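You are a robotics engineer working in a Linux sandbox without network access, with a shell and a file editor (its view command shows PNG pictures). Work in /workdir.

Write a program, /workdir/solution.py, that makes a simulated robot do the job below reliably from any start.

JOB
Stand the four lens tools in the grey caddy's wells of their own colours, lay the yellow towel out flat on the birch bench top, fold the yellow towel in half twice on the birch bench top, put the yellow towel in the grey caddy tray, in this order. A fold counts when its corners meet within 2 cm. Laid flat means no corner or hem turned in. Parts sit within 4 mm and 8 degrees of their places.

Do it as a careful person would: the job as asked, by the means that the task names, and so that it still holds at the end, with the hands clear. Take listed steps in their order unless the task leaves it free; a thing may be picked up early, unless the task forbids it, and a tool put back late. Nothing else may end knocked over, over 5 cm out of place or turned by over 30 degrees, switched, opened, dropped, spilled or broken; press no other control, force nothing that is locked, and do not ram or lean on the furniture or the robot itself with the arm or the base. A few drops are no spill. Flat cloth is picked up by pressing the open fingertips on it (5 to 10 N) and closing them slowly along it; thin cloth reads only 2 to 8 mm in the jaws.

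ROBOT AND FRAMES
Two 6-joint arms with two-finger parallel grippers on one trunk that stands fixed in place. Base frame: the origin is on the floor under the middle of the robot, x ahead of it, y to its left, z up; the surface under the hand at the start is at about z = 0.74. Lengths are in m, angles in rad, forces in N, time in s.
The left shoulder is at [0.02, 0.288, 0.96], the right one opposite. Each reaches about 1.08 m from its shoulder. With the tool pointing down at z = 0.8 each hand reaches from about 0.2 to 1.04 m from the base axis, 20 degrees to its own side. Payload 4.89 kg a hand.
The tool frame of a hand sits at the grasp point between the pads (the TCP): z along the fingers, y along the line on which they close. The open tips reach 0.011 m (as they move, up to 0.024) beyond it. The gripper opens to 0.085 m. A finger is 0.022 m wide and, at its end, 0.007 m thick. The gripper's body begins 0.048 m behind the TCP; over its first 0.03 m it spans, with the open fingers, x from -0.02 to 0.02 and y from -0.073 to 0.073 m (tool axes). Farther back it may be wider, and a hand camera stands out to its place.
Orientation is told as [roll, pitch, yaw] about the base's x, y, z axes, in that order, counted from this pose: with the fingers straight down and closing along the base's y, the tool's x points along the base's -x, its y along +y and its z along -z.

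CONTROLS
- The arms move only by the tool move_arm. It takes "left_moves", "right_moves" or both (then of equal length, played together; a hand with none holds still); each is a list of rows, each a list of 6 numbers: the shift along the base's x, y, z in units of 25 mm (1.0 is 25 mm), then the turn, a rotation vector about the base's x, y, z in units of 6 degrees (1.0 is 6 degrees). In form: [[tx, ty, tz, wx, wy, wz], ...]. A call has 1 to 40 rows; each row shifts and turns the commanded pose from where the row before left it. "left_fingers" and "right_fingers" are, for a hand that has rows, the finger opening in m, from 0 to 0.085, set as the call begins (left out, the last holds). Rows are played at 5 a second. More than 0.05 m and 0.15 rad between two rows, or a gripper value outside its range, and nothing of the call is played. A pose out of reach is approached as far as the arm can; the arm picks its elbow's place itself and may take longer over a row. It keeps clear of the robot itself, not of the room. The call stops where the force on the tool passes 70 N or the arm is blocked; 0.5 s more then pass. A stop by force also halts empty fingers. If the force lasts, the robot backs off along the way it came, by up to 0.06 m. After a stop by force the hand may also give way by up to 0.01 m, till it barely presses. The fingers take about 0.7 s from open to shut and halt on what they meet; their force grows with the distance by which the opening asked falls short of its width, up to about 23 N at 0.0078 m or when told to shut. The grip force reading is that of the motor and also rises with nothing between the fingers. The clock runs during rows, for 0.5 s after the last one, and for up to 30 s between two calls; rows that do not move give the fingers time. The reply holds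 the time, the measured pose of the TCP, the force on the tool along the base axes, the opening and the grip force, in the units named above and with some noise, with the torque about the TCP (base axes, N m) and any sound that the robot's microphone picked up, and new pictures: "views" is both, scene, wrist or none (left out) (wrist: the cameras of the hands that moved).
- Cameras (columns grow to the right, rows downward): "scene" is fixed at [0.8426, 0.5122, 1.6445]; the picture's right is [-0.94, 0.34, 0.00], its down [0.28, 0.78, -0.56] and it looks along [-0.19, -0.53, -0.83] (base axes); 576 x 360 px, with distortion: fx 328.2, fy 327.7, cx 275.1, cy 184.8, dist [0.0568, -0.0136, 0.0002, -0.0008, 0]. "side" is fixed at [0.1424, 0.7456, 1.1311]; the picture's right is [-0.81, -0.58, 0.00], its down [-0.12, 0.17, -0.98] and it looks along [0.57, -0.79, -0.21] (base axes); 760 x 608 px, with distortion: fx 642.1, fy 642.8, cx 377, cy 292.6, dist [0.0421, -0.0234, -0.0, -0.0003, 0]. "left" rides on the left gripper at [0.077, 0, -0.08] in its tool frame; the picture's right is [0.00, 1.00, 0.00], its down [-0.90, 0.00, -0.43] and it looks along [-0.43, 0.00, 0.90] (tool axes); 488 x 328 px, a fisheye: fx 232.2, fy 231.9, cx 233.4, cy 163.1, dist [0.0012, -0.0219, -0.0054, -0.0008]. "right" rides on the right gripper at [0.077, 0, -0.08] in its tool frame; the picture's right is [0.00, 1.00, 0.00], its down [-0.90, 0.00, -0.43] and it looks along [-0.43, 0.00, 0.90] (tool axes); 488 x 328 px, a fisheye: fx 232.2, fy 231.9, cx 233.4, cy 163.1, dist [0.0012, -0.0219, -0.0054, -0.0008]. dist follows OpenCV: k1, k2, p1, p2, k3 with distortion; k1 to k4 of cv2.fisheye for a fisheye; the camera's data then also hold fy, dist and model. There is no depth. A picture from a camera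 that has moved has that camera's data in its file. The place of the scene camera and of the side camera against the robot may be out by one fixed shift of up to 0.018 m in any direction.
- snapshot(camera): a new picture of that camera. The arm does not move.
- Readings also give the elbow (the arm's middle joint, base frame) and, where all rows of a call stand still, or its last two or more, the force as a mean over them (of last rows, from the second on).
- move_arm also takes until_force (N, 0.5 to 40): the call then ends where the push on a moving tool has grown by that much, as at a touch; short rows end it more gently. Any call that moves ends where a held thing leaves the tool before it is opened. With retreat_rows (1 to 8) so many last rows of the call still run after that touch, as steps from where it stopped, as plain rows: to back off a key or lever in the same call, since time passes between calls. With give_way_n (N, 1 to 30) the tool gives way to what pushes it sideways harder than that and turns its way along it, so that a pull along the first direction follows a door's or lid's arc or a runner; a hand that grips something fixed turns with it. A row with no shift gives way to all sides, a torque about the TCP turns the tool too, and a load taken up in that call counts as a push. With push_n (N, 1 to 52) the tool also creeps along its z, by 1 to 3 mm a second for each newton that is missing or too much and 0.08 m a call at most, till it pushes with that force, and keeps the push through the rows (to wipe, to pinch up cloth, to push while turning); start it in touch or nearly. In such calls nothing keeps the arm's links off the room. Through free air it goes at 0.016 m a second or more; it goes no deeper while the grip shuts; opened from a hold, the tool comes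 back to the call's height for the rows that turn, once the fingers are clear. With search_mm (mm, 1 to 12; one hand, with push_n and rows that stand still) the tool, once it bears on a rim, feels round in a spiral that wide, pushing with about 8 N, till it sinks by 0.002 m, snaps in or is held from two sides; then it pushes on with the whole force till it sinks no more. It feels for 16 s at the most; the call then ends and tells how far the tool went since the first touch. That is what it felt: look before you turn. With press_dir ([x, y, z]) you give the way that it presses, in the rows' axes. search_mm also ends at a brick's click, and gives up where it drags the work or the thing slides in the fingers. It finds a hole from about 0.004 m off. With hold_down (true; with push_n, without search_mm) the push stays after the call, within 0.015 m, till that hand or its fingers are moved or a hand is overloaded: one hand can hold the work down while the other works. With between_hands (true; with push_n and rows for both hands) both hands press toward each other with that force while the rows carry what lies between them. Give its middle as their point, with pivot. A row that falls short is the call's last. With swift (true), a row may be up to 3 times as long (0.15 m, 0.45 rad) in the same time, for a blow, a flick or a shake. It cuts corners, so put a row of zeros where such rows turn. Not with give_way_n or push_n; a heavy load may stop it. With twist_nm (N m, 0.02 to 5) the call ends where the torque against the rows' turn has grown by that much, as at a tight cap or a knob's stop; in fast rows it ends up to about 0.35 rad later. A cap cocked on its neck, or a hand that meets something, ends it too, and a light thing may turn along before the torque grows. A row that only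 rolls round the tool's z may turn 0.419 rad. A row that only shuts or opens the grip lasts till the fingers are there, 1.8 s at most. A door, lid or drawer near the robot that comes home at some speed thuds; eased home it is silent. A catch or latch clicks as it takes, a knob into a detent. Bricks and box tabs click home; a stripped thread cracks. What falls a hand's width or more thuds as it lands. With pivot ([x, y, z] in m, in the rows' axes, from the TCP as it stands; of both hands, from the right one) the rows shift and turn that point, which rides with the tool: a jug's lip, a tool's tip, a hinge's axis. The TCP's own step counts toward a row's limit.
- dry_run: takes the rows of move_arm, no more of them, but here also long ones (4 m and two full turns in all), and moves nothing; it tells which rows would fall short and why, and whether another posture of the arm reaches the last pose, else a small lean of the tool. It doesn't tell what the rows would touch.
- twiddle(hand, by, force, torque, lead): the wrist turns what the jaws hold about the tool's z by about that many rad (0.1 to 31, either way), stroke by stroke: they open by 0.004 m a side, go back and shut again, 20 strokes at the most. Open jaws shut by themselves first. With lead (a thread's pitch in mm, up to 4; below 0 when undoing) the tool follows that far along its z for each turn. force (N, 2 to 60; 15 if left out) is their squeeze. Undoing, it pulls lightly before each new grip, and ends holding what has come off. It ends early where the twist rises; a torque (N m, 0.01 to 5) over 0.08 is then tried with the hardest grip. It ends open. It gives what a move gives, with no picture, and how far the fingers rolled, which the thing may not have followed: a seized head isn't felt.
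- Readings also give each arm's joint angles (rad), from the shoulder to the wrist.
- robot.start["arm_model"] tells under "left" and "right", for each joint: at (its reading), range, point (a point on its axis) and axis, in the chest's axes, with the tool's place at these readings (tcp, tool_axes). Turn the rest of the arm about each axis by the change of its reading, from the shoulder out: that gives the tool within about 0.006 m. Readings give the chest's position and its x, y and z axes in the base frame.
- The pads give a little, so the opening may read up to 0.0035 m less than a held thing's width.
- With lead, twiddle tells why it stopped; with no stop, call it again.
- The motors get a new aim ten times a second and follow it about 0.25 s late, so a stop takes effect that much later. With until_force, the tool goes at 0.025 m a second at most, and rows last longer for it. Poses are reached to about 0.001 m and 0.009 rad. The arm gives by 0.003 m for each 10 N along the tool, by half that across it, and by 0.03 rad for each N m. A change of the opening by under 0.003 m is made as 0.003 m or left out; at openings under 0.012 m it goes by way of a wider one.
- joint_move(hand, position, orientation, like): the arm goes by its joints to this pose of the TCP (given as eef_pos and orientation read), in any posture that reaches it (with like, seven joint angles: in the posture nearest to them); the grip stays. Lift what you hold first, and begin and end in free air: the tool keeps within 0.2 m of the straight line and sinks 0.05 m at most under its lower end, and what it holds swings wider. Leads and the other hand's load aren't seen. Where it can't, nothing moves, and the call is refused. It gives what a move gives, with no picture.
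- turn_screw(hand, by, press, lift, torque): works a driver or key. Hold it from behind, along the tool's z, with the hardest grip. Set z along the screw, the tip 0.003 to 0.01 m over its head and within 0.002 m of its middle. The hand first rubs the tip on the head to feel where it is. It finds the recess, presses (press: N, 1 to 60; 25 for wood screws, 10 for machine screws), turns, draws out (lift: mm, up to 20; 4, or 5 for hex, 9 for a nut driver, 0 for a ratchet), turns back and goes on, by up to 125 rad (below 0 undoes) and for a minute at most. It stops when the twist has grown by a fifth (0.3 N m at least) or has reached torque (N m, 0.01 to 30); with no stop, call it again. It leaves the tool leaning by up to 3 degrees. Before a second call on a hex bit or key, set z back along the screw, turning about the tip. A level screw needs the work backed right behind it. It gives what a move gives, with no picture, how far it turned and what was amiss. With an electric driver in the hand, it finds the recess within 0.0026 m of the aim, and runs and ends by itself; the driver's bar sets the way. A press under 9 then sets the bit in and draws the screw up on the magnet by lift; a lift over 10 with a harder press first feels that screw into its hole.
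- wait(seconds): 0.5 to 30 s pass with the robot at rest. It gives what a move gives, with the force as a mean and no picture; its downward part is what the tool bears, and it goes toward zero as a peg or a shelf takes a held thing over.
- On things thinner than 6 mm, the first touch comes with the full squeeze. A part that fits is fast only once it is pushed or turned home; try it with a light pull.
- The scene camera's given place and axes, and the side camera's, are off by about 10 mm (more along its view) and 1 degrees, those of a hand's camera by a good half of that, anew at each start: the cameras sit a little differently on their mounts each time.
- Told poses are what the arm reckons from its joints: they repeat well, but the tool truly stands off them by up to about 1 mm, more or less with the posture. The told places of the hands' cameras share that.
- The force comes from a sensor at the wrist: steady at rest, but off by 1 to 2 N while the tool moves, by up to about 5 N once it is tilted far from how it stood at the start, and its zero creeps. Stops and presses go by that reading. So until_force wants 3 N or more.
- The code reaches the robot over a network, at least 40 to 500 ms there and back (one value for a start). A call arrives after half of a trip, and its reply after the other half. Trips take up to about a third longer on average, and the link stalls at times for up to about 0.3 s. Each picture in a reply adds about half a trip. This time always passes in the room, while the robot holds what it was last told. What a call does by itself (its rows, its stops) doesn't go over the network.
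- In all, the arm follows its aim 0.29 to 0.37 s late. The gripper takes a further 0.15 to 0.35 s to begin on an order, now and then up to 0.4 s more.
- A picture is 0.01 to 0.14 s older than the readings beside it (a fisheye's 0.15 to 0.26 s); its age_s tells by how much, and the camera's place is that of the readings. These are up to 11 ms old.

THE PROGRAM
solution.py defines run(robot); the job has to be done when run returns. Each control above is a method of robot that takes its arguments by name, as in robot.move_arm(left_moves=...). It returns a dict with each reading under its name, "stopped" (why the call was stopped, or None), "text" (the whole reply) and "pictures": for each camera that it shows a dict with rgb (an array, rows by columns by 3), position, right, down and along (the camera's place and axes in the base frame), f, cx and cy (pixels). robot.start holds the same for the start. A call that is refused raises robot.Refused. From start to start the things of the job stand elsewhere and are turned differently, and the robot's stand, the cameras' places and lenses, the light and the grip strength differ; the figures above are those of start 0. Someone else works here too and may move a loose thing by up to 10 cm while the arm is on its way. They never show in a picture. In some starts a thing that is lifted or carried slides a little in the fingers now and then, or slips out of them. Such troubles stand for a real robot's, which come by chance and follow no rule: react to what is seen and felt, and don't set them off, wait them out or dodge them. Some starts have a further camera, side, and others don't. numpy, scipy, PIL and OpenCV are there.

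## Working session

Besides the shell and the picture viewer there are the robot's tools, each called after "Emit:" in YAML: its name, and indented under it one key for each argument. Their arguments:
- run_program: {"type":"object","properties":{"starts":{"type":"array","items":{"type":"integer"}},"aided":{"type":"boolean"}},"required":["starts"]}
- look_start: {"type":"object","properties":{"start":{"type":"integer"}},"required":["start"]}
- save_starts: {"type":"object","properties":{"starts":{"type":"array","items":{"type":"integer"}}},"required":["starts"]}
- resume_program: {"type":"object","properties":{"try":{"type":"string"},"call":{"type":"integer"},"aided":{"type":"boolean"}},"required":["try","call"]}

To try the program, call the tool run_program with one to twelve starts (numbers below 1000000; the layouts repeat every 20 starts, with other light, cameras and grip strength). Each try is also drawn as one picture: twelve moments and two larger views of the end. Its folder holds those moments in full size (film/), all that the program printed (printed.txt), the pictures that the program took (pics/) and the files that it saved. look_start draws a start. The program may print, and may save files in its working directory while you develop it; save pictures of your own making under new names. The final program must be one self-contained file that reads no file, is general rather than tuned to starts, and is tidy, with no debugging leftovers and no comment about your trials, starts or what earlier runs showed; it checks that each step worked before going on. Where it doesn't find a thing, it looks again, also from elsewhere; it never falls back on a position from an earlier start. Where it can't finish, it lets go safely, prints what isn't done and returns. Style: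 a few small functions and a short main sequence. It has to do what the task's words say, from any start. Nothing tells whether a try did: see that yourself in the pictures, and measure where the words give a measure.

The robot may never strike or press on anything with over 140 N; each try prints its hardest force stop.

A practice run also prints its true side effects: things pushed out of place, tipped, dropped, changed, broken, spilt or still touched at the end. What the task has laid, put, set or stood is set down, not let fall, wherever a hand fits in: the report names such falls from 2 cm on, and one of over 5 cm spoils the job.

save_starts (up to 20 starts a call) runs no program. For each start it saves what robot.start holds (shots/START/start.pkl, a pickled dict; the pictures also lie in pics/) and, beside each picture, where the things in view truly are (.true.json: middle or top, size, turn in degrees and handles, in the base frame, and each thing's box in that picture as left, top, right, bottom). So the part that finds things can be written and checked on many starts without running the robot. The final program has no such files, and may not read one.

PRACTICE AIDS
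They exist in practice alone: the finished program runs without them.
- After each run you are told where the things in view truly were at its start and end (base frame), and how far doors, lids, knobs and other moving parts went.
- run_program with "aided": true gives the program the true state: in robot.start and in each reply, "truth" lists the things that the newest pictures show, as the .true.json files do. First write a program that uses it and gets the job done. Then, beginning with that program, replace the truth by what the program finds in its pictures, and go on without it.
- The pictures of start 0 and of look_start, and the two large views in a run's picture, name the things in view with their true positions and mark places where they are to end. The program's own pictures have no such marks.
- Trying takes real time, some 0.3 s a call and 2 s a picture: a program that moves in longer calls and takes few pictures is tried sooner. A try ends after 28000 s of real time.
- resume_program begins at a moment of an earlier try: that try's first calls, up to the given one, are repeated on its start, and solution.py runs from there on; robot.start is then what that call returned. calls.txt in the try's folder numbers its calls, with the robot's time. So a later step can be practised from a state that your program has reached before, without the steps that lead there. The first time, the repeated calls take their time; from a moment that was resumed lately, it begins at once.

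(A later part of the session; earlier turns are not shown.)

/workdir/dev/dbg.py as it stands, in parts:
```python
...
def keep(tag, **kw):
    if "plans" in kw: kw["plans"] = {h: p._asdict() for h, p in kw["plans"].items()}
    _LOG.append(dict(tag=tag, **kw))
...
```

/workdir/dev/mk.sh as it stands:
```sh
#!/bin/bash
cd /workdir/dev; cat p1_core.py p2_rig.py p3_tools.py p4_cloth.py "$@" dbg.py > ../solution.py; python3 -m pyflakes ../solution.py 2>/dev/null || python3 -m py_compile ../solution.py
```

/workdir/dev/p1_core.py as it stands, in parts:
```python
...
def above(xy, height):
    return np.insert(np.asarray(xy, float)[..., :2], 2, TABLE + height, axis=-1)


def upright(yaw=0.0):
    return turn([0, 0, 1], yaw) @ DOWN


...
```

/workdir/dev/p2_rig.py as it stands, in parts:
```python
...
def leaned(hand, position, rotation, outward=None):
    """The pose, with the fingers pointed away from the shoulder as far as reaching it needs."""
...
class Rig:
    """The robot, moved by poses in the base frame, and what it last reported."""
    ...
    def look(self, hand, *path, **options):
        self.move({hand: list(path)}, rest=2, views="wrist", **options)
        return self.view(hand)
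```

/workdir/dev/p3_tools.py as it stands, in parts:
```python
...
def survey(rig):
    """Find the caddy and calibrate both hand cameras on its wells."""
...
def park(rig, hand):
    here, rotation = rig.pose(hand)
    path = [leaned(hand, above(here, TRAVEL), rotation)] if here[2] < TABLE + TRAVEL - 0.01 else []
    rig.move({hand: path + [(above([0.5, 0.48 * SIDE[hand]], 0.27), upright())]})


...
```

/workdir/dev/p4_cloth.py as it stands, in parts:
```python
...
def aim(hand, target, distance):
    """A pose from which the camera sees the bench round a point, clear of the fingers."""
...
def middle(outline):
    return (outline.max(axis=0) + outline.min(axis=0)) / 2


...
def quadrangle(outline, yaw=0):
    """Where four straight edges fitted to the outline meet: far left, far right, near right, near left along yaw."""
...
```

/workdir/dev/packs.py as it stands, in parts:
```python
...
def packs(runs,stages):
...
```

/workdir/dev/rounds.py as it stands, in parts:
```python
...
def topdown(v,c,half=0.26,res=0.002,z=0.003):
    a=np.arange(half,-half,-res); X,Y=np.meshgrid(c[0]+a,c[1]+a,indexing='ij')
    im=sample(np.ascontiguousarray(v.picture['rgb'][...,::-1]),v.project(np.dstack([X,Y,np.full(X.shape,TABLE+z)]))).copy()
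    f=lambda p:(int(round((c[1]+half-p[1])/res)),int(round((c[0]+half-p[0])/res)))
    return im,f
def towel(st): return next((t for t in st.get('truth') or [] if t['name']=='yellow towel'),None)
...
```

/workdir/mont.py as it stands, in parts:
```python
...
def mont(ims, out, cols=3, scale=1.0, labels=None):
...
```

```bash
cd /workdir/dev; sed -n 300,560p p4_cloth.py; cat dbg.py
```

```text
    park(rig, other)
    here, rotation = rig.pose(hand)
    for xy, height in ((here, 0.38), (spot + [0.04, -0.1 * SIDE[hand]], 0.38), (spot + [-0.06, 0.15 * SIDE[hand]], 0.03)):
        carry(rig, {hand: carry_pose(hand, xy, height, yaw_of(rotation))})
    let_go(rig, [hand])


def shake_out(rig, view, outline, bench, rng):
    """Bring the towel to the work spot with one hand, by a tip of it or else by its middle."""
    ways = [(way.cost + 0.0005 * v.angle, h, way) for v in vertices(outline) for h in BOTH
            for way in hem_pinches(h, view, outline, v, bench)]
    centre = max(outline[::8] * 0.3 + 0.7 * middle(outline),
                 key=lambda xy: cv2.pointPolygonTest(outline.astype(np.float32), tuple(xy), True))
    for hand, yaw in itertools.product(BOTH, range(-90, 91, 30)):
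        way = pinch_at(hand, outline, centre, yaw, yaw, 0.06)
        if way and clearance(hand_points(0.06) @ way.rotation.T + above(centre, 0.024), bench.places()) > 0.008:
            ways.append((way.cost + 0.1, hand, way))
    if not ways:
        raise GiveUp("the towel lies out of reach")
    _, hand, way = min(ways, key=lambda option: option[0] + 0.05 * rng.random())
    keep("plan", outline=outline, plans={hand: way})  #D
    park(rig, BOTH[hand == "left"])
    if take(rig, {hand: way}):
        lay_down(rig, hand, bench.spot)


def drape(rig, pair, spot):
    """Lift the towel by two points, draw it taut and lay it down toward the robot."""
    pair.half -= 0.005
    if pair.go((pair.start + spot) / 2, 0.16, pair.skew / 2) and pair.go(spot - [0.03, 0], 0.35):
        pair.stretch()
        far = spot + [next((x for x in np.arange(0.23, 0, -0.01)
                            if all(r[2, 2] < -0.52 for _, r in pair.poses(spot + [x, 0], 0.33).values())), 0), 0]
        dbg("   way", -1, "run-up", far - spot, "half", pair.half)  #D
        if all(map(rig.holding, BOTH)) and pair.go(far, 0.33, rest=2) and pair.go(far, P("low")):
            end = spot - [0.15 if pair.half < 0.17 else 0.08, 0]
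            pair.go(end + [0.04, 0], 0.03, step=0.03)
            pair.go(end, P("height"), step=0.02, views="wrist")
            return let_go(rig, BOTH, {h: [-P("wipe"), 0.01 * SIDE[h]] for h in BOTH}, P("release"))
    holders = [h for h in BOTH if rig.holding(h)]
    return lay_down(rig, holders[0], spot) if holders else let_go(rig, BOTH)


def drag(rig, starts, ends):
    """Press the towel with both hands' fingertips and slide it over the bench."""
    turns = {h: level_grip(h, max(starts[h], ends[h], key=lambda xy: xy[0]), 0) for h in BOTH}
    if any(rotation is None for rotation in turns.values()):
        return
    press = dict(push_n=P("drag"), press_dir=[0, 0, -1])
    rig.move({h: [tip_pose(starts[h], 0.05, turns[h])] for h in BOTH}, fingers=P("pad"))
    rig.move({h: [tip_pose(starts[h], 0.005, turns[h])] for h in BOTH}, step=0.012, until_force=12, views="wrist")
    rig.grip(BOTH, None, rows=3, **press)
    rig.move({h: [(rig.pose(h)[0] + [*(ends[h] - starts[h]), 0], turns[h])] for h in BOTH}, step=0.012, views="wrist", **press)
    rig.shift(BOTH, [0, 0, 0.08], step=0.02, views="wrist")


def pad_place(outline, xy, inward):
    """The first place from xy on at which both fingertips rest on the towel."""
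    for place in xy + np.outer(np.arange(0, 0.08, 0.004), inward):
        if all(cv2.pointPolygonTest(outline.astype(np.float32), tuple(place + offset), False) > 0
               for offset in itertools.product((-0.009, 0.009), (-0.02, 0.02))):
            break
    return place


def smooth(rig, bench, outline):
    """Slide the near hem off the bench so that it hangs open, and draw it back over the edge."""
    corners = quadrangle(outline)
    x = min(corners[2:, 0].mean() + 0.09, corners[:2, 0].mean() - 0.63 * TOWEL)
    starts = {h: pad_place(outline, [x, np.interp(x, *corners[side].T) - 0.04 * SIDE[h]], [0, -SIDE[h]])
              for h, side in zip(BOTH, ([3, 0], [2, 1]))}
    half = (starts["left"] - starts["right"])[1] / 2 + P("spread")
    drag(rig, starts, {h: np.array([bench.front + 0.018, bench.spot[1] + SIDE[h] * half]) for h in BOTH})
    outline = find_towel(rig, bench.spot - [0.05, 0], 0.45)[1]
    keep("plan", outline=outline, plans={})  #D
    corners = dict(zip(BOTH, quadrangle(outline)))
    starts = {h: pad_place(outline, corners[h] - [0.014, 0.03 * SIDE[h]], [-0.7, -0.7 * SIDE[h]]) for h in BOTH}
    drag(rig, starts, {h: starts[h] + [bench.front + TOWEL + 0.025, bench.spot[1] + SIDE[h] * TOWEL / 2] - corners[h] for h in BOTH})


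def press_corners(rig, outline):
    """Brush each corner that looks blunt outward with the shut fingers and press it flat."""
    for hand, xy, gap in zip(("left", "right", "right", "left"), quadrangle(outline), measure(outline)[1]):
        if gap > 0.0065:
            start, end = (carry_pose(hand, xy + inset * unit(middle(outline) - xy), 0.004, 0) for inset in (0.055, 0.01))
            park(rig, BOTH[hand == "left"])
            rig.move({hand: [leaned(hand, above(start[0], TRAVEL), start[1]), (start[0] + [0, 0, 0.04], start[1])]}, fingers=0.0)
            rig.move({hand: [start, end]}, step=0.015)
            rig.grip([hand], None, rows=3, push_n=6, press_dir=[0, 0, -1])
            rig.shift([hand], [0, 0, 0.05], step=0.025)


def spread_towel(rig, bench, rng):
    """Drape and smooth the towel until it lies flat; return its outline."""
    smoothed, misses, pressed, covers = 0, 0, False, [0, 0]
    for _ in range(ROUNDS):
        shuffle_params()  #D
        view, outline = find_towel(rig, bench.spot, 0.52)
        bench.spot = work_spot(view, bench)
        bench.front = bench.front or front_edge(view, bench.spot)
        dbg("ROUND cover %.2f" % cover(outline), is_flat(outline), *measure(outline), bench.spot - bench.caddy[:2], PARAMS)  #D
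        keep("round", outline=outline, params=dict(PARAMS), way=-1)  #D
        placed = np.linalg.norm(middle(outline) - bench.spot) < 0.07
        sides, gaps = measure(outline)
        if placed and smoothed and not pressed and cover(outline) > 0.96 and gaps.max() > 0.0065:
            keep("plan", outline=outline, plans={})  #D
            press_corners(rig, outline)
            pressed = True
            continue
        if is_flat(outline) and placed and smoothed:
            keep("plan", outline=outline, plans={})  #D
            return outline
        pressed = False
        check_time(rig)  #D
        nearly = cover(outline) > 0.65 and sides[0] > 0.85 * TOWEL
        if placed and nearly and smoothed < (2 if gaps[:2].max() < 0.011 else 1):
            keep("plan", outline=outline, plans={})  #D
            smooth(rig, bench, outline)
            smoothed += 1
            continue
        covers.append(cover(outline))
        stuck = covers[-1] < max(covers[:-2]) + 0.05
        plans = choose_pair(view, outline, bench, lambda: (0.08 if stuck else 0.015) * rng.random()) if misses < 3 else None
        if plans is None:
            shake_out(rig, view, outline, bench, rng)
            smoothed, misses = 0, 0
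            continue
        keep("plan", outline=outline, plans=plans)  #D
        if pinches := take(rig, plans):
            smoothed, misses = 0, 0
            drape(rig, Pair(rig, pinches), bench.spot)
        else:
            misses += 1
    raise GiveUp("the towel could not be laid flat")


# ---------------------------------------------------------------- folding the towel

def is_folded(outline, times):
    """Whether the outline is that of the towel folded in half so many times, with no layer standing out."""
    sides, gaps = measure(outline)
    dbg("FOLD%d" % times, sides, gaps, spread(times), [0], PARAMS)  #D
    return (abs(sides / TOWEL - [0.5, 1 / times] * 2) < [0.05, 0.15 if times == 1 else 0.06] * 2).all()


def see_fold(rig, xy, times):
    outline = find_towel(rig, xy, 0.4)[1]
    keep("fold", stage=times, outline=outline, params=dict(PARAMS))  #D
    return outline if is_folded(outline, times) else None


def fold_once(rig, bench, outline):
    """Lift the towel by both ends of its middle line and lay it down doubled, one end out over the bench's edge."""
    corners = quadrangle(outline)
    ends = {"left": corners[[0, 3]].mean(axis=0), "right": corners[[1, 2]].mean(axis=0)}
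    across = heading(ends["left"] - ends["right"])
    plans = {h: pinch_at(h, outline, ends[h] - SIDE[h] * P("inset1") * direction(across), across,
                         across - 90 + 90 * SIDE[h], P("opening1"), P("force1")) for h in BOTH}
    pinches = None not in plans.values() and take(rig, plans, follow=False)
    if not pinches:
        return None
    pair = Pair(rig, pinches)
    end = np.array([bench.front + TOWEL / 2 - P("overhang1") - pair.half, bench.spot[1] - 0.13])
    pair.go(pair.start, 0.17, pair.skew, step=0.02, views="wrist")
    for offset, height, skew in (((-0.05, 0.09), 0.17, 0), ((-0.05, 0.09), 0.08, 0), ((-0.02, 0.08), 0.08, -22), ((-0.01, 0.08), 0.08, -45),
                                 ((0, 0.07), 0.075, -68), ((0, 0.05), 0.055, -90), ((0, 0), P("drop1"), -90)):
        pair.go(end + offset + pair.half * direction(90 + skew), height, skew, -0.28 * skew, step=0.02, views="wrist")
    rig.grip(BOTH, P("release1"), views="wrist")
    rig.move({h: [(p + [0, 0, 0.04] - 0.04 * r[:, 2], r)] for h in BOTH for p, r in [rig.pose(h)]}, step=0.025, views="wrist")
    return see_fold(rig, end + [0.14, 0.06], 1)


def finger_pose(hand, xy, height, slant, opening=0.0, yaw=0):
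    """The pose with the fingers one over the other, pointed along yaw by slant, and the lower one's tip over xy."""
    for slant in range(slant, max(slant, 20) + 1, 5):
        rotation = turn([0, 0, 1], yaw) @ turn([0, 1, 0], -slant) @ splayed(-90 * SIDE[hand], 16)
        position = above(xy, height) - rotation @ [0, -SIDE[hand] * opening / 2, 0.024 - 1.8 * opening ** 2]
        if in_reach(hand, position, rotation, 0.785):
            break
    return position, rotation


def take_at_edge(rig, places, slant, overhang):
    """Bring the lower fingers up under cloth that stands out over the bench's edge, and close on its faces."""
    def path(slant, *stations):
        return {h: [finger_pose(h, xy - [short, 0], min(0.015 - opening * np.sin(np.radians(slant)), 0.008), slant, opening)
                    for opening, short in stations] for h, xy in places.items()}

    before, under = (0.085, overhang + 0.008), (0.085, 0)
    rig.move({h: [finger_pose(h, xy - [overhang, 0], 0.09, 15, 0.085)] for h, xy in places.items()}, fingers=0.085)
    slant = next((s for s in range(slant, 35, -4) if rig.can_reach(path(s + 3, before, under, (0, 0.01)))), 35)
    dbg("REPORT slant", slant)  #D
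    rig.move(path(slant, before), views="wrist")
    rig.move(path(slant, under), step=0.01, until_force=5, views="wrist")
    for opening in (0.055, 0.028, 0.0):
        rig.move(path(slant, (opening, 0)), fingers=opening, rest=2 if opening else 4, views="wrist")
    return all(map(rig.holding, places))


def fold_again(rig, bench, outline):
    """Take the doubled towel's near corners by their faces, draw it toward the edge and lay them on its far ones."""
    corners, inset = quadrangle(outline), {h: np.array([0, SIDE[h] * P("inset2")]) for h in BOTH}
    grips = {h: np.array([bench.front - 0.003, corners[i, 1]]) - inset[h] for h, i in zip(BOTH, (3, 2))}
    if not take_at_edge(rig, grips, P("slant2"), P("overhang1")):
        return let_go(rig, BOTH)
    rig.move({h: [finger_pose(h, xy - [0.025, 0], 0.05, 25), finger_pose(h, xy - [P("pull"), 0], 0.13, 15)] for h, xy in grips.items()},
             step=0.015, rest=2, views="wrist")
    edge, slid = outline[np.linalg.norm(outline - corners[0], axis=1) < 0.08], np.array([-0.125, 0])
    for span in (0.036, 0.008):
        shift = edge_shift(rig.view("left"), edge + slid, span)
        slid += 0 if shift is None else shift
    free = corners[:2, 0].mean() + slid[0] - grips["left"][0] + 0.123 - TOWEL / 2 - P("slack")
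    hinges = {h: far + slid - inset[h] - [TOWEL / 2 + P("slack"), 0] for h, far in zip(BOTH, corners)}
    dbg("REPORT far", corners[:2] + slid, slid, free, grips)  #D
    for ahead, height, slant in ((0, 0.93, 0), (0.35, 0.72, -10), (0.65, 0.45, -25), (0.85, 0.26, -40), (P("ahead"), 0.16, -45)):
        poses = {h: finger_pose(h, hinges[h] + [ahead * free, 0], height * free, slant) for h in BOTH}
        carry(rig, poses, step=0.015, views="wrist")
    rig.grip(BOTH, P("release2"), views="wrist")
    rig.move({h: [(p - 0.04 * r[:, 2], r)] for h, (p, r) in poses.items()}, step=0.012, views="wrist")
    return see_fold(rig, corners[:2].mean(axis=0) + slid - [0.08, 0], 2)


def push_to_edge(rig, bench, outline):
    """Push the folded towel from behind until its crease stands out over the bench's edge; return its place there."""
    goal = bench.front + TOWEL / 2 - P("overhang")
    for _ in range(3):
        back, crease = quadrangle(outline).reshape(2, 2, 2).mean(axis=1)
        dbg("REPORT push", back[0] - goal, crease[0] - bench.front)  #D
        if back[0] < goal + 0.012:
            return np.array([bench.front - 0.003, crease[1]])
        rig.move({"left": [tip_pose(back + [0.022, 0], 0.05, upright())]}, fingers=0.07)
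        rig.move({"left": [tip_pose(back + [0.022, 0], -0.012, upright())]}, step=0.01, until_force=4, views="wrist")
        rig.shift(["left"], [goal - back[0] - 0.011, 0, 0], step=0.008, push_n=3, press_dir=[0, 0, -1], views="wrist")
        rig.move({"left": [(rig.pose("left")[0] + [0.01, 0, height], upright()) for height in (0.002, 0.06)]})
        outline = find_towel(rig, np.array([bench.front + 0.04, crease[1]]), 0.36)[1]
    return None


def put_in_tray(rig, bench, outline):
    """Take the folded towel by its last crease and draw it over the bench and the rim into the tray."""
    inspect_caddy(rig, bench)
    xy = push_to_edge(rig, bench, outline)
    park(rig, "left")
    if xy is None or not take_at_edge(rig, {"right": xy}, P("slant"), P("overhang")):
        return let_go(rig, ["right"])
    width = rig.width("right")  #D
    tray, yaw = bench.tray()
    left = direction(yaw + 90)
    for place, height, slant, course in ((xy - [0.05, 0], 0.05, 10, 0), (xy + [0.1, 0], 0.055, -15, 0),
                                         ([tray[0] - 0.08, xy[1] - 0.02], 0.055, -15, -30), (tray + 0.21 * left, 0.06, -20, -75),
                                         (tray + 0.1 * left, 0.06, -25, yaw - 90), (tray + 0.03 * left, 0.05, -25, yaw - 90),
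                                         (tray - 0.022 * left, P("drop3"), -30, yaw - 90)):
        carry(rig, {"right": finger_pose("right", place, height, slant, yaw=course)}, step=0.02, views="wrist")
    rig.grip(["right"], P("release3"), views="wrist")
    rig.shift(["right"], -0.08 * rig.pose("right")[1][:, 2], step=0.015)
    outline = towel_outline(rig.look("right", aim("right", tray, 0.33), fingers=0.085), 0.008)
    keep("fold", stage=3, outline=outline, params=dict(PARAMS))  #D
    inside = outline is not None and abs((outline - tray) @ np.c_[direction(yaw), left]).max() < TRAY / 2
    dbg("REPORT tray", inside, inside and middle(outline) - tray, width)  #D
    return outline if inside and is_folded(outline, 2) else None


import pickle as _pickle, time as _time, traceback as _tb
_LOG = []
_F = open("dbg.txt", "w")
def dbg(*a):
    print(*[np.round(x, 4).tolist() if isinstance(x, (np.ndarray, np.floating)) else x for x in a], file=_F, flush=True)
def truth(st, name):
    return next((t for t in st.get("truth") or [] if t["name"] == name), None)
def keep(tag, **kw):
    if "plans" in kw: kw["plans"] = {h: p._asdict() for h, p in kw["plans"].items()}
    _LOG.append(dict(tag=tag, **kw))
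class _Spy:
    def __init__(s, robot):
        _Spy.it = s; s._r = robot; s.start = robot.start; s.Refused = robot.Refused; s.n = 0; s.t0 = _time.time(); s.truth = {}
        s._see(robot.start)
    def _see(s, st):
        for t in st.get("truth") or []: s.truth[t["name"]] = t
    def __getattr__(s, name):
        def call(**kw):
            s.n += 1
            st = getattr(s._r, name)(**kw); s._see(st)
            if "t" in st:
                hs = [h for h in SIDE if h + "_moves" in kw]
                opts = {k: (round(v, 4) if isinstance(v, float) else v) for k, v in kw.items() if not k.endswith("_moves") and v != "none"}
                extra = [l[:110] for l in st["text"].split("\n") if not l.startswith(("left_", "right_", "chest", "t:")) and "allow a turn" not in l]
                dbg("#%d t=%.1f r=%.0f" % (s.n, st["t"], _time.time() - s.t0), len(kw.get(hs[0] + "_moves")) if hs else name, *["%s %s %s F%s w%.4f/%.0f" % (h[0].upper(), st[h + "_eef_pos"], np.degrees(st[h + "_orientation"]).round().astype(int).tolist(), st[h + "_ft_force"], st[h + "_gripper_width"], st[h + "_gripper_force"]) for h in hs], opts, *extra)
            if st.get("pictures"):
                _LOG.append(dict(tag="pic", n=s.n, st=st))
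                t = truth(st, "yellow towel")
                if t and getattr(s, "last", None) != t["own_corners"]:
                    s.last = t["own_corners"]; dbg("      towel", t["own_corners"], t["top_z"], t["lies_open"])
            return st
        return call
_run = run
def run(robot):
    try:
        _run(_Spy(robot))
    except Exception:
        dbg(_tb.format_exc()); raise
    finally:
        _pickle.dump(_LOG, open("log.pkl", "wb"))
```

```bash
cd /workdir/dev; cat f2.py; python3 f2.py 046 | cut -c1-220; grep -n "^def " x*.py c*.py | cut -c1-120
```

```text
import sys,pickle,glob,re,ast,numpy as np
exec(open('rounds.py').read().split("def panels")[0])
for r in sys.argv[1].split(','):
  for run in sorted(glob.glob('../runs/%s_start*'%r),key=lambda r:int(r.split('start')[-1])):
    try: L=pickle.load(open(run+'/log.pkl','rb'))
    except Exception: continue
    txt=open(run+'/dbg.txt').read(); reps=re.findall(r"REPORT far (\[\[.*?\]\]) (\[.*?\]) ([\d.]+) \{'left': array\(\[\s*([\d.]+)",txt)
    b=next(t for e in L if e['tag']=='pic' for t in e['st'].get('truth',[]) if 'bench' in t['name']); front=b['top'][0]-0.3425
    last=None; k=0; s=''; pics=[]
    for e in L:
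        if e['tag']=='pic' and towel(e['st']): last=e; pics.append(e)
        if e['tag']=='fold' and e['stage']==1:
            c=np.array(towel(last['st'])['own_corners']); o=np.argsort(c[:,0]); near=o[:2][np.argsort(c[o[:2],2])]
            far=[next(j for j in o[2:] if abs(j-i) in (1,3)) for i in near]; idx=list(near)+far   # outer top, inner top, bottom, inner bottom
            s='%s oh1=%s true oh %d,%d seen %d droop %d,%d'%(run.split('start')[-1],e['params'].get('overhang1'),*np.round(1000*(0.312-(c[far,0]-front))),1000*(0.312-quadrangle(e['outline'])[:2,0].mean()+float(reps[k][3])+0.003) if k<len(reps) else 0,*np.round(1000*(c[near,2]-0.74))); pics=[]
        if e['tag']=='fold' and e['stage']==2 and k<len(reps):
            c=np.array(towel(last['st'])['own_corners'])[idx]; base=c[2:].mean(0); rep=reps[k]; k+=1
            up=max(pics,key=lambda p:p['st']['right_eef_pos'][2]*(p['st']['right_gripper_width']<0.02))['st']
            print(s,'slid',np.round(1000*np.array(ast.literal_eval(rep[1]))).astype(int),'free %d'%(1000*float(rep[2])),'w %d/%d'%(1e4*up['left_gripper_width'],1e4*up['right_gripper_width']),
              ' '.join('%d,%d,%d'%tuple(np.round(1000*(p-[*base[:2],0.74]))) for p in c),'| gap',max(round(1000*np.linalg.norm(a-b)) for a,b in itertools.combinations(c,2)),{k:e['params'].get(k) for k in sys.argv[2:]} or '')
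        if e['tag']=='fold' and e['stage']==3:
            c=np.array(towel(last['st'])['own_corners'])[idx]; base=c[2:].mean(0)
            print('%60s'%'tray',' '.join('%d,%d'%tuple(np.round(1000*(p-base))[[1,0]]) for p in c),'| gap',max(round(1000*np.linalg.norm(a-b)) for a,b in itertools.combinations(c,2)))
90 oh1=0.028 true oh 38,43 seen 32 droop -31,-26 slid [-126  -18] free 119 w 101/36 -101,-131,19 -17,-15,31 2,0,1 -2,0,3 | gap 168 
                                                        tray -6,-85 20,-21 1,1 -1,0 | gap 86
92 oh1=0.028 true oh 32,25 seen 24 droop -27,-16 slid [-123   -2] free 130 w 35/35 -17,-8,24 -3,-1,9 -3,-2,1 3,2,7 | gap 28 
                                                        tray -20,-2 -6,-4 5,-3 -5,3 | gap 24
93 oh1=0.028 true oh 37,34 seen 27 droop -35,-11 slid [-121   -4] free 129 w 16/112 -148,-122,16 11,-9,1 -3,0,2 4,0,1 | gap 196 
                                                        tray -130,-116 -1,2 -1,-1 1,1 | gap 176
95 oh1=0.028 true oh 29,17 seen 18 droop -26,6 slid [-114    6] free 145 w 27/23 5,0,21 5,5,4 -6,6,3 6,-6,1 | gap 22 
                                                        tray -5,3 -4,5 -2,2 2,-2 | gap 9
96 oh1=0.028 true oh 22,16 seen 19 droop -14,4 slid [-135    1] free 123 w 27/27 -11,-2,13 -16,2,7 -3,-1,1 2,1,2 | gap 19 
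                                                        tray -24,-2 -20,-2 1,-1 -1,1 | gap 25
97 oh1=0.028 true oh 30,39 seen 27 droop -27,-19 slid [-122   -6] free 128 w 32/32 -3,-9,24 12,-4,9 1,-1,2 0,1,7 | gap 24 
                                                        tray -4,-5 1,-5 0,0 0,0 | gap 9
98 oh1=0.028 true oh 33,31 seen 26 droop -32,-17 slid [-130  -17] free 121 w 19/40 -62,-13,8 -2,-2,12 0,-1,1 1,1,8 | gap 65 
                                                        tray -28,1 -9,-2 4,-2 -4,2 | gap 32
102 oh1=0.028 true oh 23,21 seen 21 droop -17,-9 slid [-134  -16] free 122 w 23/41 -3,-4,8 6,-8,11 1,-1,1 -1,1,4 | gap 13 
                                                        tray -5,-3 2,-7 3,-1 -3,2 | gap 11
107 oh1=0.028 true oh 24,30 seen 24 droop -24,-11 slid [-135   -6] free 118 w 27/43 -22,-14,26 -2,-5,10 2,-1,1 -2,2,8 | gap 37 
                                                        tray -16,4 -5,-2 2,-2 -2,2 | gap 19
110 oh1=0.028 true oh 31,35 seen 29 droop -28,-23 slid [-133  -10] free 115 w 23/28 -142,-143,15 -9,-4,19 1,-1,1 -1,1,2 | gap 202 
                                                        tray -168,-128 -5,1 5,-2 -5,2 | gap 215
x1.py:1:def run(robot):
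x2.py:1:def run(robot):
x3.py:1:def run(robot):
x4.py:1:def run(robot):
x5.py:1:def run(robot):
x6.py:1:def run(robot):
x7.py:1:def run(robot):
x8.py:1:def run(robot):
xb.py:2:def P(name, hand): return dict(tilt=0)[name]
xb.py:4:def corners(rig):
xb.py:7:def shot(rig, spot, tag):
xb.py:12:def xpinch(rig, plans, opening=0.042, force=7):
xb.py:21:def near_far(c):
xb.py:26:def xdrape(rig, spot, opening=0.036):
xb.py:40:def xfold1(rig, spot, bias=0.0):
xb.py:54:def xfold2(rig, spot, inset, opening, force, hand="right", way=-1):
xb.py:67:def xmove(rig, hand, edge, outward, opening, length, lean=0, force=8):
xc.py:4:def P(name, hand): return dict(gap=0.004)[name]
xc.py:5:def check_time(rig): pass
xc.py:6:def shuffle_params(): pass
xc.py:7:def report(rig, xy, tag):
xc.py:13:def hold(rig, hand, xy):
xc.py:17:def stroke(rig, hand, xy, outward, height=0.003, back=0.07, on=0.04, **k):
xd.py:1:def run(robot):
```

```bash
cd /workdir/dev; cat x8.py; cat ov.sh; cat packs.py; cat seq.py; cat rounds.py; ls /workdir/runs | wc -l; ls /workdir/runs | cut -c1-3 | sort | uniq -c | tr '\n' ' '; nproc; df -h /workdir | tail -1
```

```text
def run(robot):
    global RNG, LIMIT
    RNG = np.random.default_rng(1); LIMIT = 2000
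    try:
        lines = open("/workdir/dev/queue.txt").read().strip().split("\n"); open("/workdir/dev/queue.txt", "w").write("\n".join(lines[1:]))
        OVER.update(eval("dict(%s)" % lines[0]))
    except Exception as e: dbg("REPORT no queue", e)
    dbg("REPORT", _time.strftime("%X"), OVER)
    shuffle_params(); PARAMS.update(OVER)
    rig, rng = Rig(robot), np.random.default_rng(0)
    rig.mounts = {h: np.array(m) for h, m in BASE["mounts"].items()}
    bench = Bench(np.array(BASE["caddy"])); bench.stowed = set(TOOLS); bench.spot = bench.caddy[:2] + [0.05, 0.37]
    keep("mounts", mounts=rig.mounts, caddy=bench.caddy)
    view, outline = find_towel(rig, bench.spot, 0.45)
    bench.front = front_edge(view, bench.spot); dbg("REPORT front", bench.front - bench.caddy[0])
    keep("plan", outline=outline, plans={})
    if OVER.get("stage", 1) <= 1: outline = fold_once(rig, bench, outline)
    if outline is not None and OVER.get("stage", 1) <= 2: outline = fold_again(rig, bench, outline)
    if outline is not None and OVER.get("last", 3) == 3: put_in_tray(rig, bench, outline)
#!/bin/bash
# ov.sh xN.py RUN.START "overrides"
cd /workdir/dev; python3 - "$2" > /tmp/ov.py <<'PY'
import sys,pickle
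r,s=sys.argv[1].split('.'); m=[e for e in pickle.load(open(f'../runs/{r}_start{s}/log.pkl','rb')) if e['tag']=='mounts'][0]
print('BASE =',dict(mounts={h:v.tolist() for h,v in m['mounts'].items()},caddy=m['caddy'].tolist()))
PY
echo "OVER = dict($3)" >> /tmp/ov.py; ./mk.sh ${E:-e8.py} $1 /tmp/ov.py
import sys,pickle,glob; sys.path.insert(0,'..')
exec(open('rounds.py').read().split("def panels")[0])
def packs(runs,stages):
  for r in runs.split(','):
    for run in sorted(glob.glob('../runs/%s_start*'%r),key=lambda r:int(r.split('start')[-1])):
        try: L=pickle.load(open(run+'/log.pkl','rb'))
        except Exception: continue
        last=None; m=[e for e in L if e['tag']=='mounts'][0]
        for e in L:
            if e['tag']=='pic': last=e
            if e['tag']=='fold' and e['stage'] in stages and e['outline'] is not None:
                h='right' if e['stage']==3 else 'left'
                t=towel(last['st']); c=np.array(t['own_corners']) if t else None
                g=max(round(1000*np.linalg.norm(a-b)) for a,b in itertools.combinations(c,2)) if t else -1
                yield run.split('start')[-1],e,View(last['st']['pictures'][h],m['mounts'][h]),c,g
if __name__=='__main__':
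    ims=[];lab=[]
    for s,e,v,c,g in packs(sys.argv[1],[int(a) for a in sys.argv[2]]):
        im,f=topdown(v,middle(e['outline']),0.1,0.0007,0.008)
        if c is not None:
            for p in c: cv2.circle(im,f(p),2,(0,0,255),1)
        ims.append(im); lab.append('%s F%d gap %d'%(s,e['stage'],g))
    mont(ims,'/tmp/a.png',int(sys.argv[3]),float(sys.argv[4]),lab)
import sys,pickle; sys.path.insert(0,'..')
from mont import *
# seq.py cols scale RUN.START:cams:n1-n2 (whole pictures)
ims=[];lab=[]
for a in sys.argv[3:]:
    run,cam,ns=a.split(':'); ns=[int(n) for n in ns.split(',')] if '-' not in ns else range(int(ns.split('-')[0]),int(ns.split('-')[1])+1)
    r,s=run.split('.')
    for e in pickle.load(open(f'../runs/{r}_start{s}/log.pkl','rb')):
        if e['tag']=='pic' and e['n'] in ns:
            for c in cam.split(','):
                if c in e['st']['pictures']:
                    im=e['st']['pictures'][c]['rgb'][...,::-1][20:328,60:420]
                    im=(255*(im/255.)**0.8).astype(np.uint8)
                    ims.append(cv2.resize(im,None,fx=float(sys.argv[2]),fy=float(sys.argv[2]),interpolation=cv2.INTER_CUBIC)); lab.append(f"{s} #{e['n']} {c[0]}")
mont(ims,'/tmp/a.png',int(sys.argv[1]),1,lab)
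import sys,pickle,glob; sys.path.insert(0,'..')
from mont import *
dbg=print; keep=lambda *a,**k:None
exec(''.join(open(f).read() for f in 'p1_core.py p2_rig.py p3_tools.py p4_cloth.py'.split()))
def topdown(v,c,half=0.26,res=0.002,z=0.003):
    a=np.arange(half,-half,-res); X,Y=np.meshgrid(c[0]+a,c[1]+a,indexing='ij')
    im=sample(np.ascontiguousarray(v.picture['rgb'][...,::-1]),v.project(np.dstack([X,Y,np.full(X.shape,TABLE+z)]))).copy()
    f=lambda p:(int(round((c[1]+half-p[1])/res)),int(round((c[0]+half-p[0])/res)))
    return im,f
def towel(st): return next((t for t in st.get('truth') or [] if t['name']=='yellow towel'),None)
def panels(run,half=0.23,res=0.002):
    L=pickle.load(open(run+'/log.pkl','rb')); out=[]; lab=[]; last=None
    m=[e for e in L if e['tag']=='mounts'][0]
    for e in L:
        if e['tag']=='pic' and 'left' in e['st']['pictures']: last=e
        if e['tag']=='plan':
            v=View(last['st']['pictures']['left'],m['mounts']['left']); o=e['outline']
            im,f=topdown(v,(o.max(0)+o.min(0))/2,half,res)
            t=towel(last['st'])
            if t:
                for k,p in enumerate(t['own_corners']): cv2.circle(im,f(p),3,(0,0,255),1)
            for h,p in e['plans'].items():
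                d=(p['rotation']@[0,p['opening']/2,0])[:2]; cv2.line(im,f(p['xy']-d),f(p['xy']+d),(255,0,0) if h=='left' else (0,140,0),2)
            out.append(im); lab.append('%s #%d %.2f/%.2f'%(run.split('start')[-1],last['n'],cover(o),t['lies_open'] if t else 0))
    return out,lab
if __name__=='__main__':
    runs=sorted(glob.glob('../runs/%s_start*'%sys.argv[1]),key=lambda r:int(r.split('start')[-1].split('_')[0]))
    if len(sys.argv)>2: runs=[r for r in runs if r.split('start')[-1] in sys.argv[2].split(',')]
    P=[panels(r) for r in runs]; P=[p for p in P if p[0]]; n=min(10,max(len(p[0]) for p in P)); ims=[];labs=[]
    for o,l in P:
        pad=(-len(o))%n; ims+=o+[np.zeros((9,9,3),np.uint8)]*pad; labs+=l+['']*pad
    mont(ims,'/tmp/a.png',n,float(sys.argv[3]) if len(sys.argv)>3 else 0.85,labs)
125
      1 002       6 003       3 004       8 005       1 006       1 007      12 008       1 009       1 010       1 011       1 012       1 013       1 014       1 015       1 016       1 017       1 018      12 019       1 020       1 021       1 022       1 023       1 024      12 025       1 026       1 027       1 028       1 029      12 030       1 031       1 032       1 033       1 034       1 035       1 036       1 037       1 038       1 039       1 040       1 041      12 042       1 043       1 044       1 045      12 046 2
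/dev/vda        252G   12G   70G  15% /
```

```bash
cd /workdir/dev; cat > f1.py <<'E'
import sys,pickle,glob,re,ast,numpy as np
exec(open('rounds.py').read().split("def panels")[0])
for r in sys.argv[1].split(','):
  for run in sorted(glob.glob('../runs/%s_start*'%r),key=lambda r:int(r.split('start')[-1])):
    try: L=pickle.load(open(run+'/log.pkl','rb'))
    except Exception: continue
    b=next(t for e in L if e['tag']=='pic' for t in e['st'].get('truth',[]) if 'bench' in t['name']); front=b['top'][0]-0.3425
    last=None; pics=[]; pin=None
    for e in L:
        if e['tag']=='pic' and towel(e['st']): last=e; pics.append(e)
        if e['tag']=='pinch': pin=e; flat=np.array(towel(last['st'])['own_corners']); pics=[]
        if e['tag']=='fold' and e['stage']==1:
            c=np.array(towel(last['st'])['own_corners']); o=np.argsort(c[:,0]); near=o[:2][np.argsort(c[o[:2],2])]
            far=[next(j for j in o[2:] if abs(j-i) in (1,3)) for i in near]
            held=[p['st'] for p in pics if p['st']['left_gripper_width']<0.01][-1]
            R=np.array(held['right_eef_pos']); Lh=np.array(held['left_eef_pos'])
            q=quadrangle(e['outline'])
            # pinch errors against the true middle line
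            f=flat[np.argsort(-flat[:,1])]; ml,mr=f[:2,:2].mean(0),f[2:,:2].mean(0)
            pl,pr=pin['plans']['left']['xy'],pin['plans']['right']['xy']
            hc=np.array(towel(held)['own_corners'])
            mm=lambda *a:','.join('%d'%round(1000*x) for x in a)
            print(r,run.split('start')[-1],'oh1',e['params'].get('overhang1'),'pinch dx',mm(pl[0]-ml[0],pr[0]-mr[0]),'in',mm(ml[1]-pl[1],pr[1]-mr[1]),'| L-front',mm(Lh[0]-front),'crease oh',mm(0.312-q[1,0]+front),'seen hem oh',mm(0.312-q[0,0]+front),
                  'true oh',mm(*(0.312-c[far,0]+front)),'held',mm(*(0.312-hc[far,0]+front)),'| y far',mm(*(c[far,1]-q[1,1])),'y near',mm(*(c[near,1]-q[2,1])),'z',mm(*(c[near,2]-0.74)),'zf',mm(*(c[far,2]-0.74)), 'w',mm(10*held['left_gripper_width'],10*held['right_gripper_width']))
E
python3 f1.py 042,043,044,045,046
```

```text
042 71 oh1 0.028 pinch dx -2,0 in 17,14 | L-front 267 crease oh 25 seen hem oh 22 true oh 23,32 held 22,30 | y far 153,156 y near 154,157 z -12,-1 zf 5,17 w 24,28
042 72 oh1 0.028 pinch dx -2,-2 in 15,19 | L-front 267 crease oh 26 seen hem oh 25 true oh 30,28 held 30,28 | y far 155,157 y near 152,156 z -29,-13 zf 1,11 w 28,28
042 73 oh1 0.028 pinch dx -4,-4 in 11,19 | L-front 265 crease oh 29 seen hem oh 28 true oh 26,39 held 26,39 | y far 149,151 y near 154,157 z -21,-18 zf 1,21 w 28,28
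042 73 oh1 0.028 pinch dx -6,-3 in 15,17 | L-front 264 crease oh 29 seen hem oh 30 true oh 25,38 held 25,38 | y far 152,150 y near 152,156 z -20,-18 zf 4,21 w 28,23
042 74 oh1 0.028 pinch dx -3,0 in 15,20 | L-front 268 crease oh 20 seen hem oh 23 true oh 29,23 held 29,23 | y far 155,157 y near 153,158 z -29,-11 zf 1,3 w 28,28
042 75 oh1 0.028 pinch dx -6,-5 in 14,17 | L-front 266 crease oh 27 seen hem oh 28 true oh 26,32 held 25,32 | y far 154,155 y near 152,154 z -24,-16 zf 1,15 w 24,24
042 78 oh1 0.028 pinch dx -2,1 in 20,20 | L-front 269 crease oh 19 seen hem oh 21 true oh 21,23 held 21,23 | y far 154,156 y near 151,154 z -18,-14 zf 3,7 w 30,30
042 81 oh1 0.028 pinch dx -4,1 in 15,16 | L-front 269 crease oh 23 seen hem oh 22 true oh 25,37 held 23,35 | y far 156,147 y near 156,157 z -17,-11 zf 1,18 w 29,29
042 89 oh1 0.028 pinch dx 0,-3 in 14,17 | L-front 268 crease oh 24 seen hem oh 22 true oh 28,26 held 28,26 | y far 155,156 y near 153,157 z -23,-4 zf 10,13 w 29,29Traceback (most recent call last):
  File "/workdir/dev/f1.py", line 7, in <module>
    b=next(t for e in L if e['tag']=='pic' for t in e['st'].get('truth',[]) if 'bench' in t['name']); front=b['top'][0]-0.3425
StopIteration
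```

```bash
cd /workdir/dev; python3 packs.py 046 1 4 1.0 2>&1 | tail -1; cat > strips.py <<'E'
import sys; sys.argv+=[]
exec(open('packs.py').read().split("if __name__")[0])
ims=[];lab=[]
for s,e,v,c,g in packs(sys.argv[1],[1]):
    im,f=topdown(v,middle(e['outline']),0.18,0.0009,0.004)
    if c is not None:
        for p in c: cv2.circle(im,f(p),2,(0,0,255),1)
    ims.append(im[:,90:310]); lab.append(s)
mont(ims,'/tmp/a.png',int(sys.argv[2]),float(sys.argv[3]),lab)
E
python3 strips.py 046 5 1.25
```

```text
(no output)
```

View /tmp/a.png

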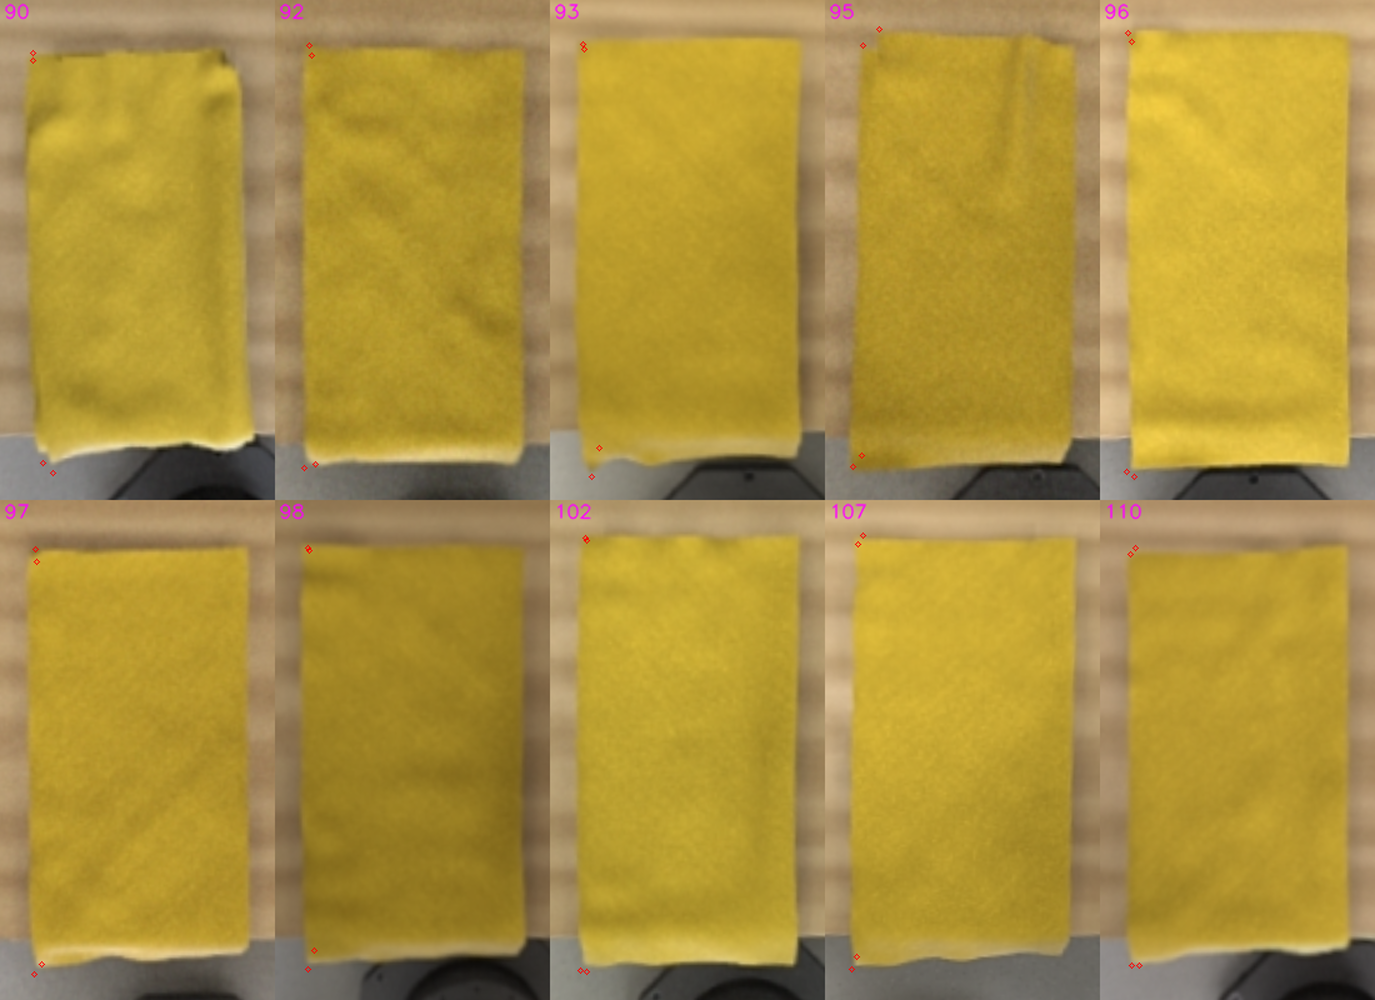

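```bash
cd /workdir/dev; python3 f1.py 046
```

```text
046 90 oh1 0.028 pinch dx -4,-4 in 13,19 | L-front 264 crease oh 33 seen hem oh 38 true oh 38,43 held 38,43 | y far 149,149 y near 148,141 z -31,-26 zf 1,3 w 25,25
046 92 oh1 0.028 pinch dx -1,3 in 16,17 | L-front 265 crease oh 27 seen hem oh 24 true oh 31,25 held 31,25 | y far 152,154 y near 150,158 z -27,-16 zf 1,11 w 27,27
046 93 oh1 0.028 pinch dx -2,-4 in 11,22 | L-front 266 crease oh 27 seen hem oh 32 true oh 37,34 held 37,34 | y far 154,155 y near 145,150 z -35,-11 zf 3,4 w 28,24
046 95 oh1 0.028 pinch dx -5,-4 in 17,15 | L-front 264 crease oh 24 seen hem oh 18 true oh 29,17 held 29,16 | y far 155,143 y near 152,158 z -26,6 zf 3,2 w 23,23
046 96 oh1 0.028 pinch dx 1,4 in 19,17 | L-front 271 crease oh 15 seen hem oh 14 true oh 22,16 held 22,16 | y far 156,158 y near 155,160 z -14,4 zf 1,3 w 24,27
046 97 oh1 0.028 pinch dx -4,-3 in 12,17 | L-front 267 crease oh 28 seen hem oh 30 true oh 29,39 held 29,37 | y far 152,151 y near 150,155 z -27,-19 zf 4,17 w 29,29
046 98 oh1 0.028 pinch dx -3,-1 in 12,20 | L-front 267 crease oh 27 seen hem oh 28 true oh 33,31 held 32,31 | y far 155,156 y near 151,156 z -32,-17 zf 1,10 w 28,28
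046 102 oh1 0.028 pinch dx -3,0 in 17,17 | L-front 269 crease oh 20 seen hem oh 18 true oh 23,21 held 23,21 | y far 154,155 y near 150,154 z -17,-9 zf 1,2 w 24,27
046 107 oh1 0.028 pinch dx -5,-3 in 16,18 | L-front 262 crease oh 25 seen hem oh 25 true oh 23,29 held 23,29 | y far 154,158 y near 154,157 z -24,-11 zf 1,15 w 23,27
046 110 oh1 0.028 pinch dx -3,-5 in 15,21 | L-front 264 crease oh 29 seen hem oh 36 true oh 31,35 held 31,35 | y far 153,157 y near 150,155 z -28,-23 zf 1,2 w 29,23
```

```bash
cd /workdir/dev; cat cstat.py | head -40; grep -h "calibrated" ../runs/046_start9[0-6]/dbg.txt | cut -c1-200; python3 - <<'E'
import pickle
L=pickle.load(open('../runs/046_start96/log.pkl','rb'))
e=[e for e in L if e['tag']=='pic'][3]
for t in e['st']['truth']: print({k:v for k,v in t.items() if k not in('box',)})
E
```

```text
from rounds import *
ims=[];labs=[];rows=[]
for run in sorted(glob.glob('../runs/%s_start*'%sys.argv[1])):
    L=pickle.load(open(run+'/log.pkl','rb')); m=[e for e in L if e['tag']=='mounts'][0]
    for e in L:
        if e['tag']=='pic' and 'left' in e['st']['pictures']: last=e
        if e['tag']=='round':
            t=towel(last['st']); o=e['outline']
            if cover(o)<0.94: continue
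            q=quadrangle(o); tc=np.array(t['own_corners']); tc=tc[[np.linalg.norm(tc[:,:2]-c,axis=1).argmin() for c in q]]
            sd,g=measure(o); v=View(last['st']['pictures']['left'],m['mounts']['left'])
            rows.append('%s #%d held %s '%(run[-2:],last['n'],'near' if e['way']>0 else 'far ')+' | '.join('g%2d d%2d z%2d'%(1000*g[i],1000*np.linalg.norm(tc[i,:2]-q[i]),1000*(tc[i,2]-0.74)) for i in range(4)))
print('\n'.join(rows))
calibrated right 16 [0.0045, -0.0011, 0.0019, 0.0042, 0.0003, -0.0045, 0.6031, -0.1502, 0.0023] 0.1141 0.4806
calibrated left 10 [0.0028, -0.0128, 0.0118, -0.0001, 0.0019, -0.0033, 0.605, -0.1496, 0.0023] 0.1434 0.5806
calibrated right 16 [-0.0026, -0.008, -0.0172, 0.0002, 0.0014, 0.0035, 0.7051, -0.2, 0.0022] 0.1 0.5777
calibrated left 9 [0.0068, -0.0059, -0.001, 0.0019, -0.0015, -0.0155, 0.7031, -0.2, 0.0022] 0.1319 0.4208
calibrated right 13 [0.0146, -0.0054, -0.0044, -0.0002, -0.0003, 0.0091, 0.6528, -0.2003, 0.0012] 0.1723 0.4696
calibrated left 8 [0.0049, -0.0043, 0.0013, -0.0048, -0.0008, -0.0091, 0.6531, -0.2, 0.0011] 0.196 1.8424
calibrated right 14 [0.0068, -0.0084, -0.0081, -0.0004, -0.0012, 0.0059, 0.6547, -0.1507, -0.0035] 0.0992 0.8434
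calibrated left 10 [0.0036, 0.0059, -0.0069, 0.0049, 0.0003, 0.0076, 0.6526, -0.1501, -0.0035] 0.1331 0.8044
calibrated right 16 [0.0033, -0.0009, -0.0021, -0.004, 0.0001, 0.003, 0.6551, -0.2996, 0.0024] 0.1098 0.7436
calibrated left 10 [0.0065, 0.0175, 0.008, 0.0014, -0.0028, -0.0127, 0.6546, -0.3009, 0.0024] 0.1638 0.9464
{'name': 'blue spray bottle', 'centre': [0.528, -0.285, 0.787], 'size': [0.032, 0.032, 0.095], 'yaw': 103.0, 'tilt': 0, 'foot_top_z': [0.74, 0.835]}
{'name': 'red blower', 'centre': [0.563, -0.187, 0.796], 'size': [0.046, 0.046, 0.112], 'yaw': -171.0, 'tilt': 0, 'foot_top_z': [0.74, 0.852]}
{'name': 'green swab tube', 'centre': [0.556, -0.424, 0.78], 'size': [0.027, 0.027, 0.08], 'yaw': -49.0, 'tilt': 0, 'foot_top_z': [0.74, 0.82]}
{'name': 'orange brush', 'centre': [0.574, -0.279, 0.781], 'size': [0.02, 0.02, 0.082], 'yaw': -81.0, 'tilt': 0, 'foot_top_z': [0.74, 0.822]}
{'name': 'yellow towel', 'centre': [0.747, 0.037, 0.758], 'corners': [[0.626, 0.016, 0.752], [0.7, -0.092, 0.748], [0.858, 0.046, 0.755], [0.777, 0.127, 0.741]], 'top_z': 0.8, 'own_corners': [[0.779, 0.071, 0.741], [0.858, 0.046, 0.755], [0.679, -0.035, 0.741], [0.65, 0.106, 0.742]], 'lies_open': 0.32}
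{'name': 'birch bench top', 'top': [0.852, 0.2, 0.74], 'size': [1.34, 0.665], 'yaw': -90.0}
{'name': 'grey caddy tray', 'top': [0.795, -0.3, 0.744], 'size': [0.226, 0.216], 'yaw': -90.0}
{'name': 'grey caddy', 'centre': [0.767, -0.3, 0.753], 'size': [0.236, 0.283, 0.026], 'yaw': -90.0, 'tilt': 0, 'foot_top_z': [0.74, 0.766]}
{'name': 'teal t-shirt', 'centre': [0.742, 0.413, 0.784], 'corners': [[0.652, 0.484, 0.743], [0.677, 0.265, 0.747], [0.826, 0.312, 0.742], [0.805, 0.488, 0.801]], 'top_z': 0.884, 'own_corners': [[0.648, 0.405, 0.743], [0.752, 0.431, 0.742], [0.661, 0.284, 0.752], [0.673, 0.472, 0.741]], 'lies_open': 0.12, 'neck': [0.852, 0.381, 0.745]}
```

```bash
cd /workdir/dev; cp -r /workdir/dev/p?_*.py e8.py old/ 2>/dev/null; mkdir -p old/v15; cp p?_*.py e8.py old/v15/; cat > xa.py <<'E'
def run(robot):
    rig = Rig(robot)
    bench = survey(rig)
    keep("mounts", mounts=dict(rig.mounts), caddy=bench.caddy)
    c = bench.caddy[:2]
    for target, distance in ((c + [0.05, 0.37], 0.52), (c + [0.05, 0.2], 0.5), (c + [0.0, 0.0], 0.5), (c + [0.05, 0.3], 0.4), (c + [0.03, 0.12], 0.33)):
        rig.look("left", aim("left", target, distance))
        keep("station", hand="left")
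    for offset, height, yaw in (((0.05, 0.2), 0.36, -45), ((0.02, 0.2), 0.3, -100), ((0.04, 0.05), 0.12, 0)):
        rig.look("left", leaned("left", above(c + offset, height), upright(yaw)))
        keep("station", hand="left")
    park(rig, "left")
    for target, distance in ((c + [0.0, 0.0], 0.5), (c + [0.14, 0.0], 0.33)):
        rig.look("right", aim("right", target, distance))
        keep("station", hand="right")
E
./mk.sh e8.py xa.py
```

```text
(no output)
```

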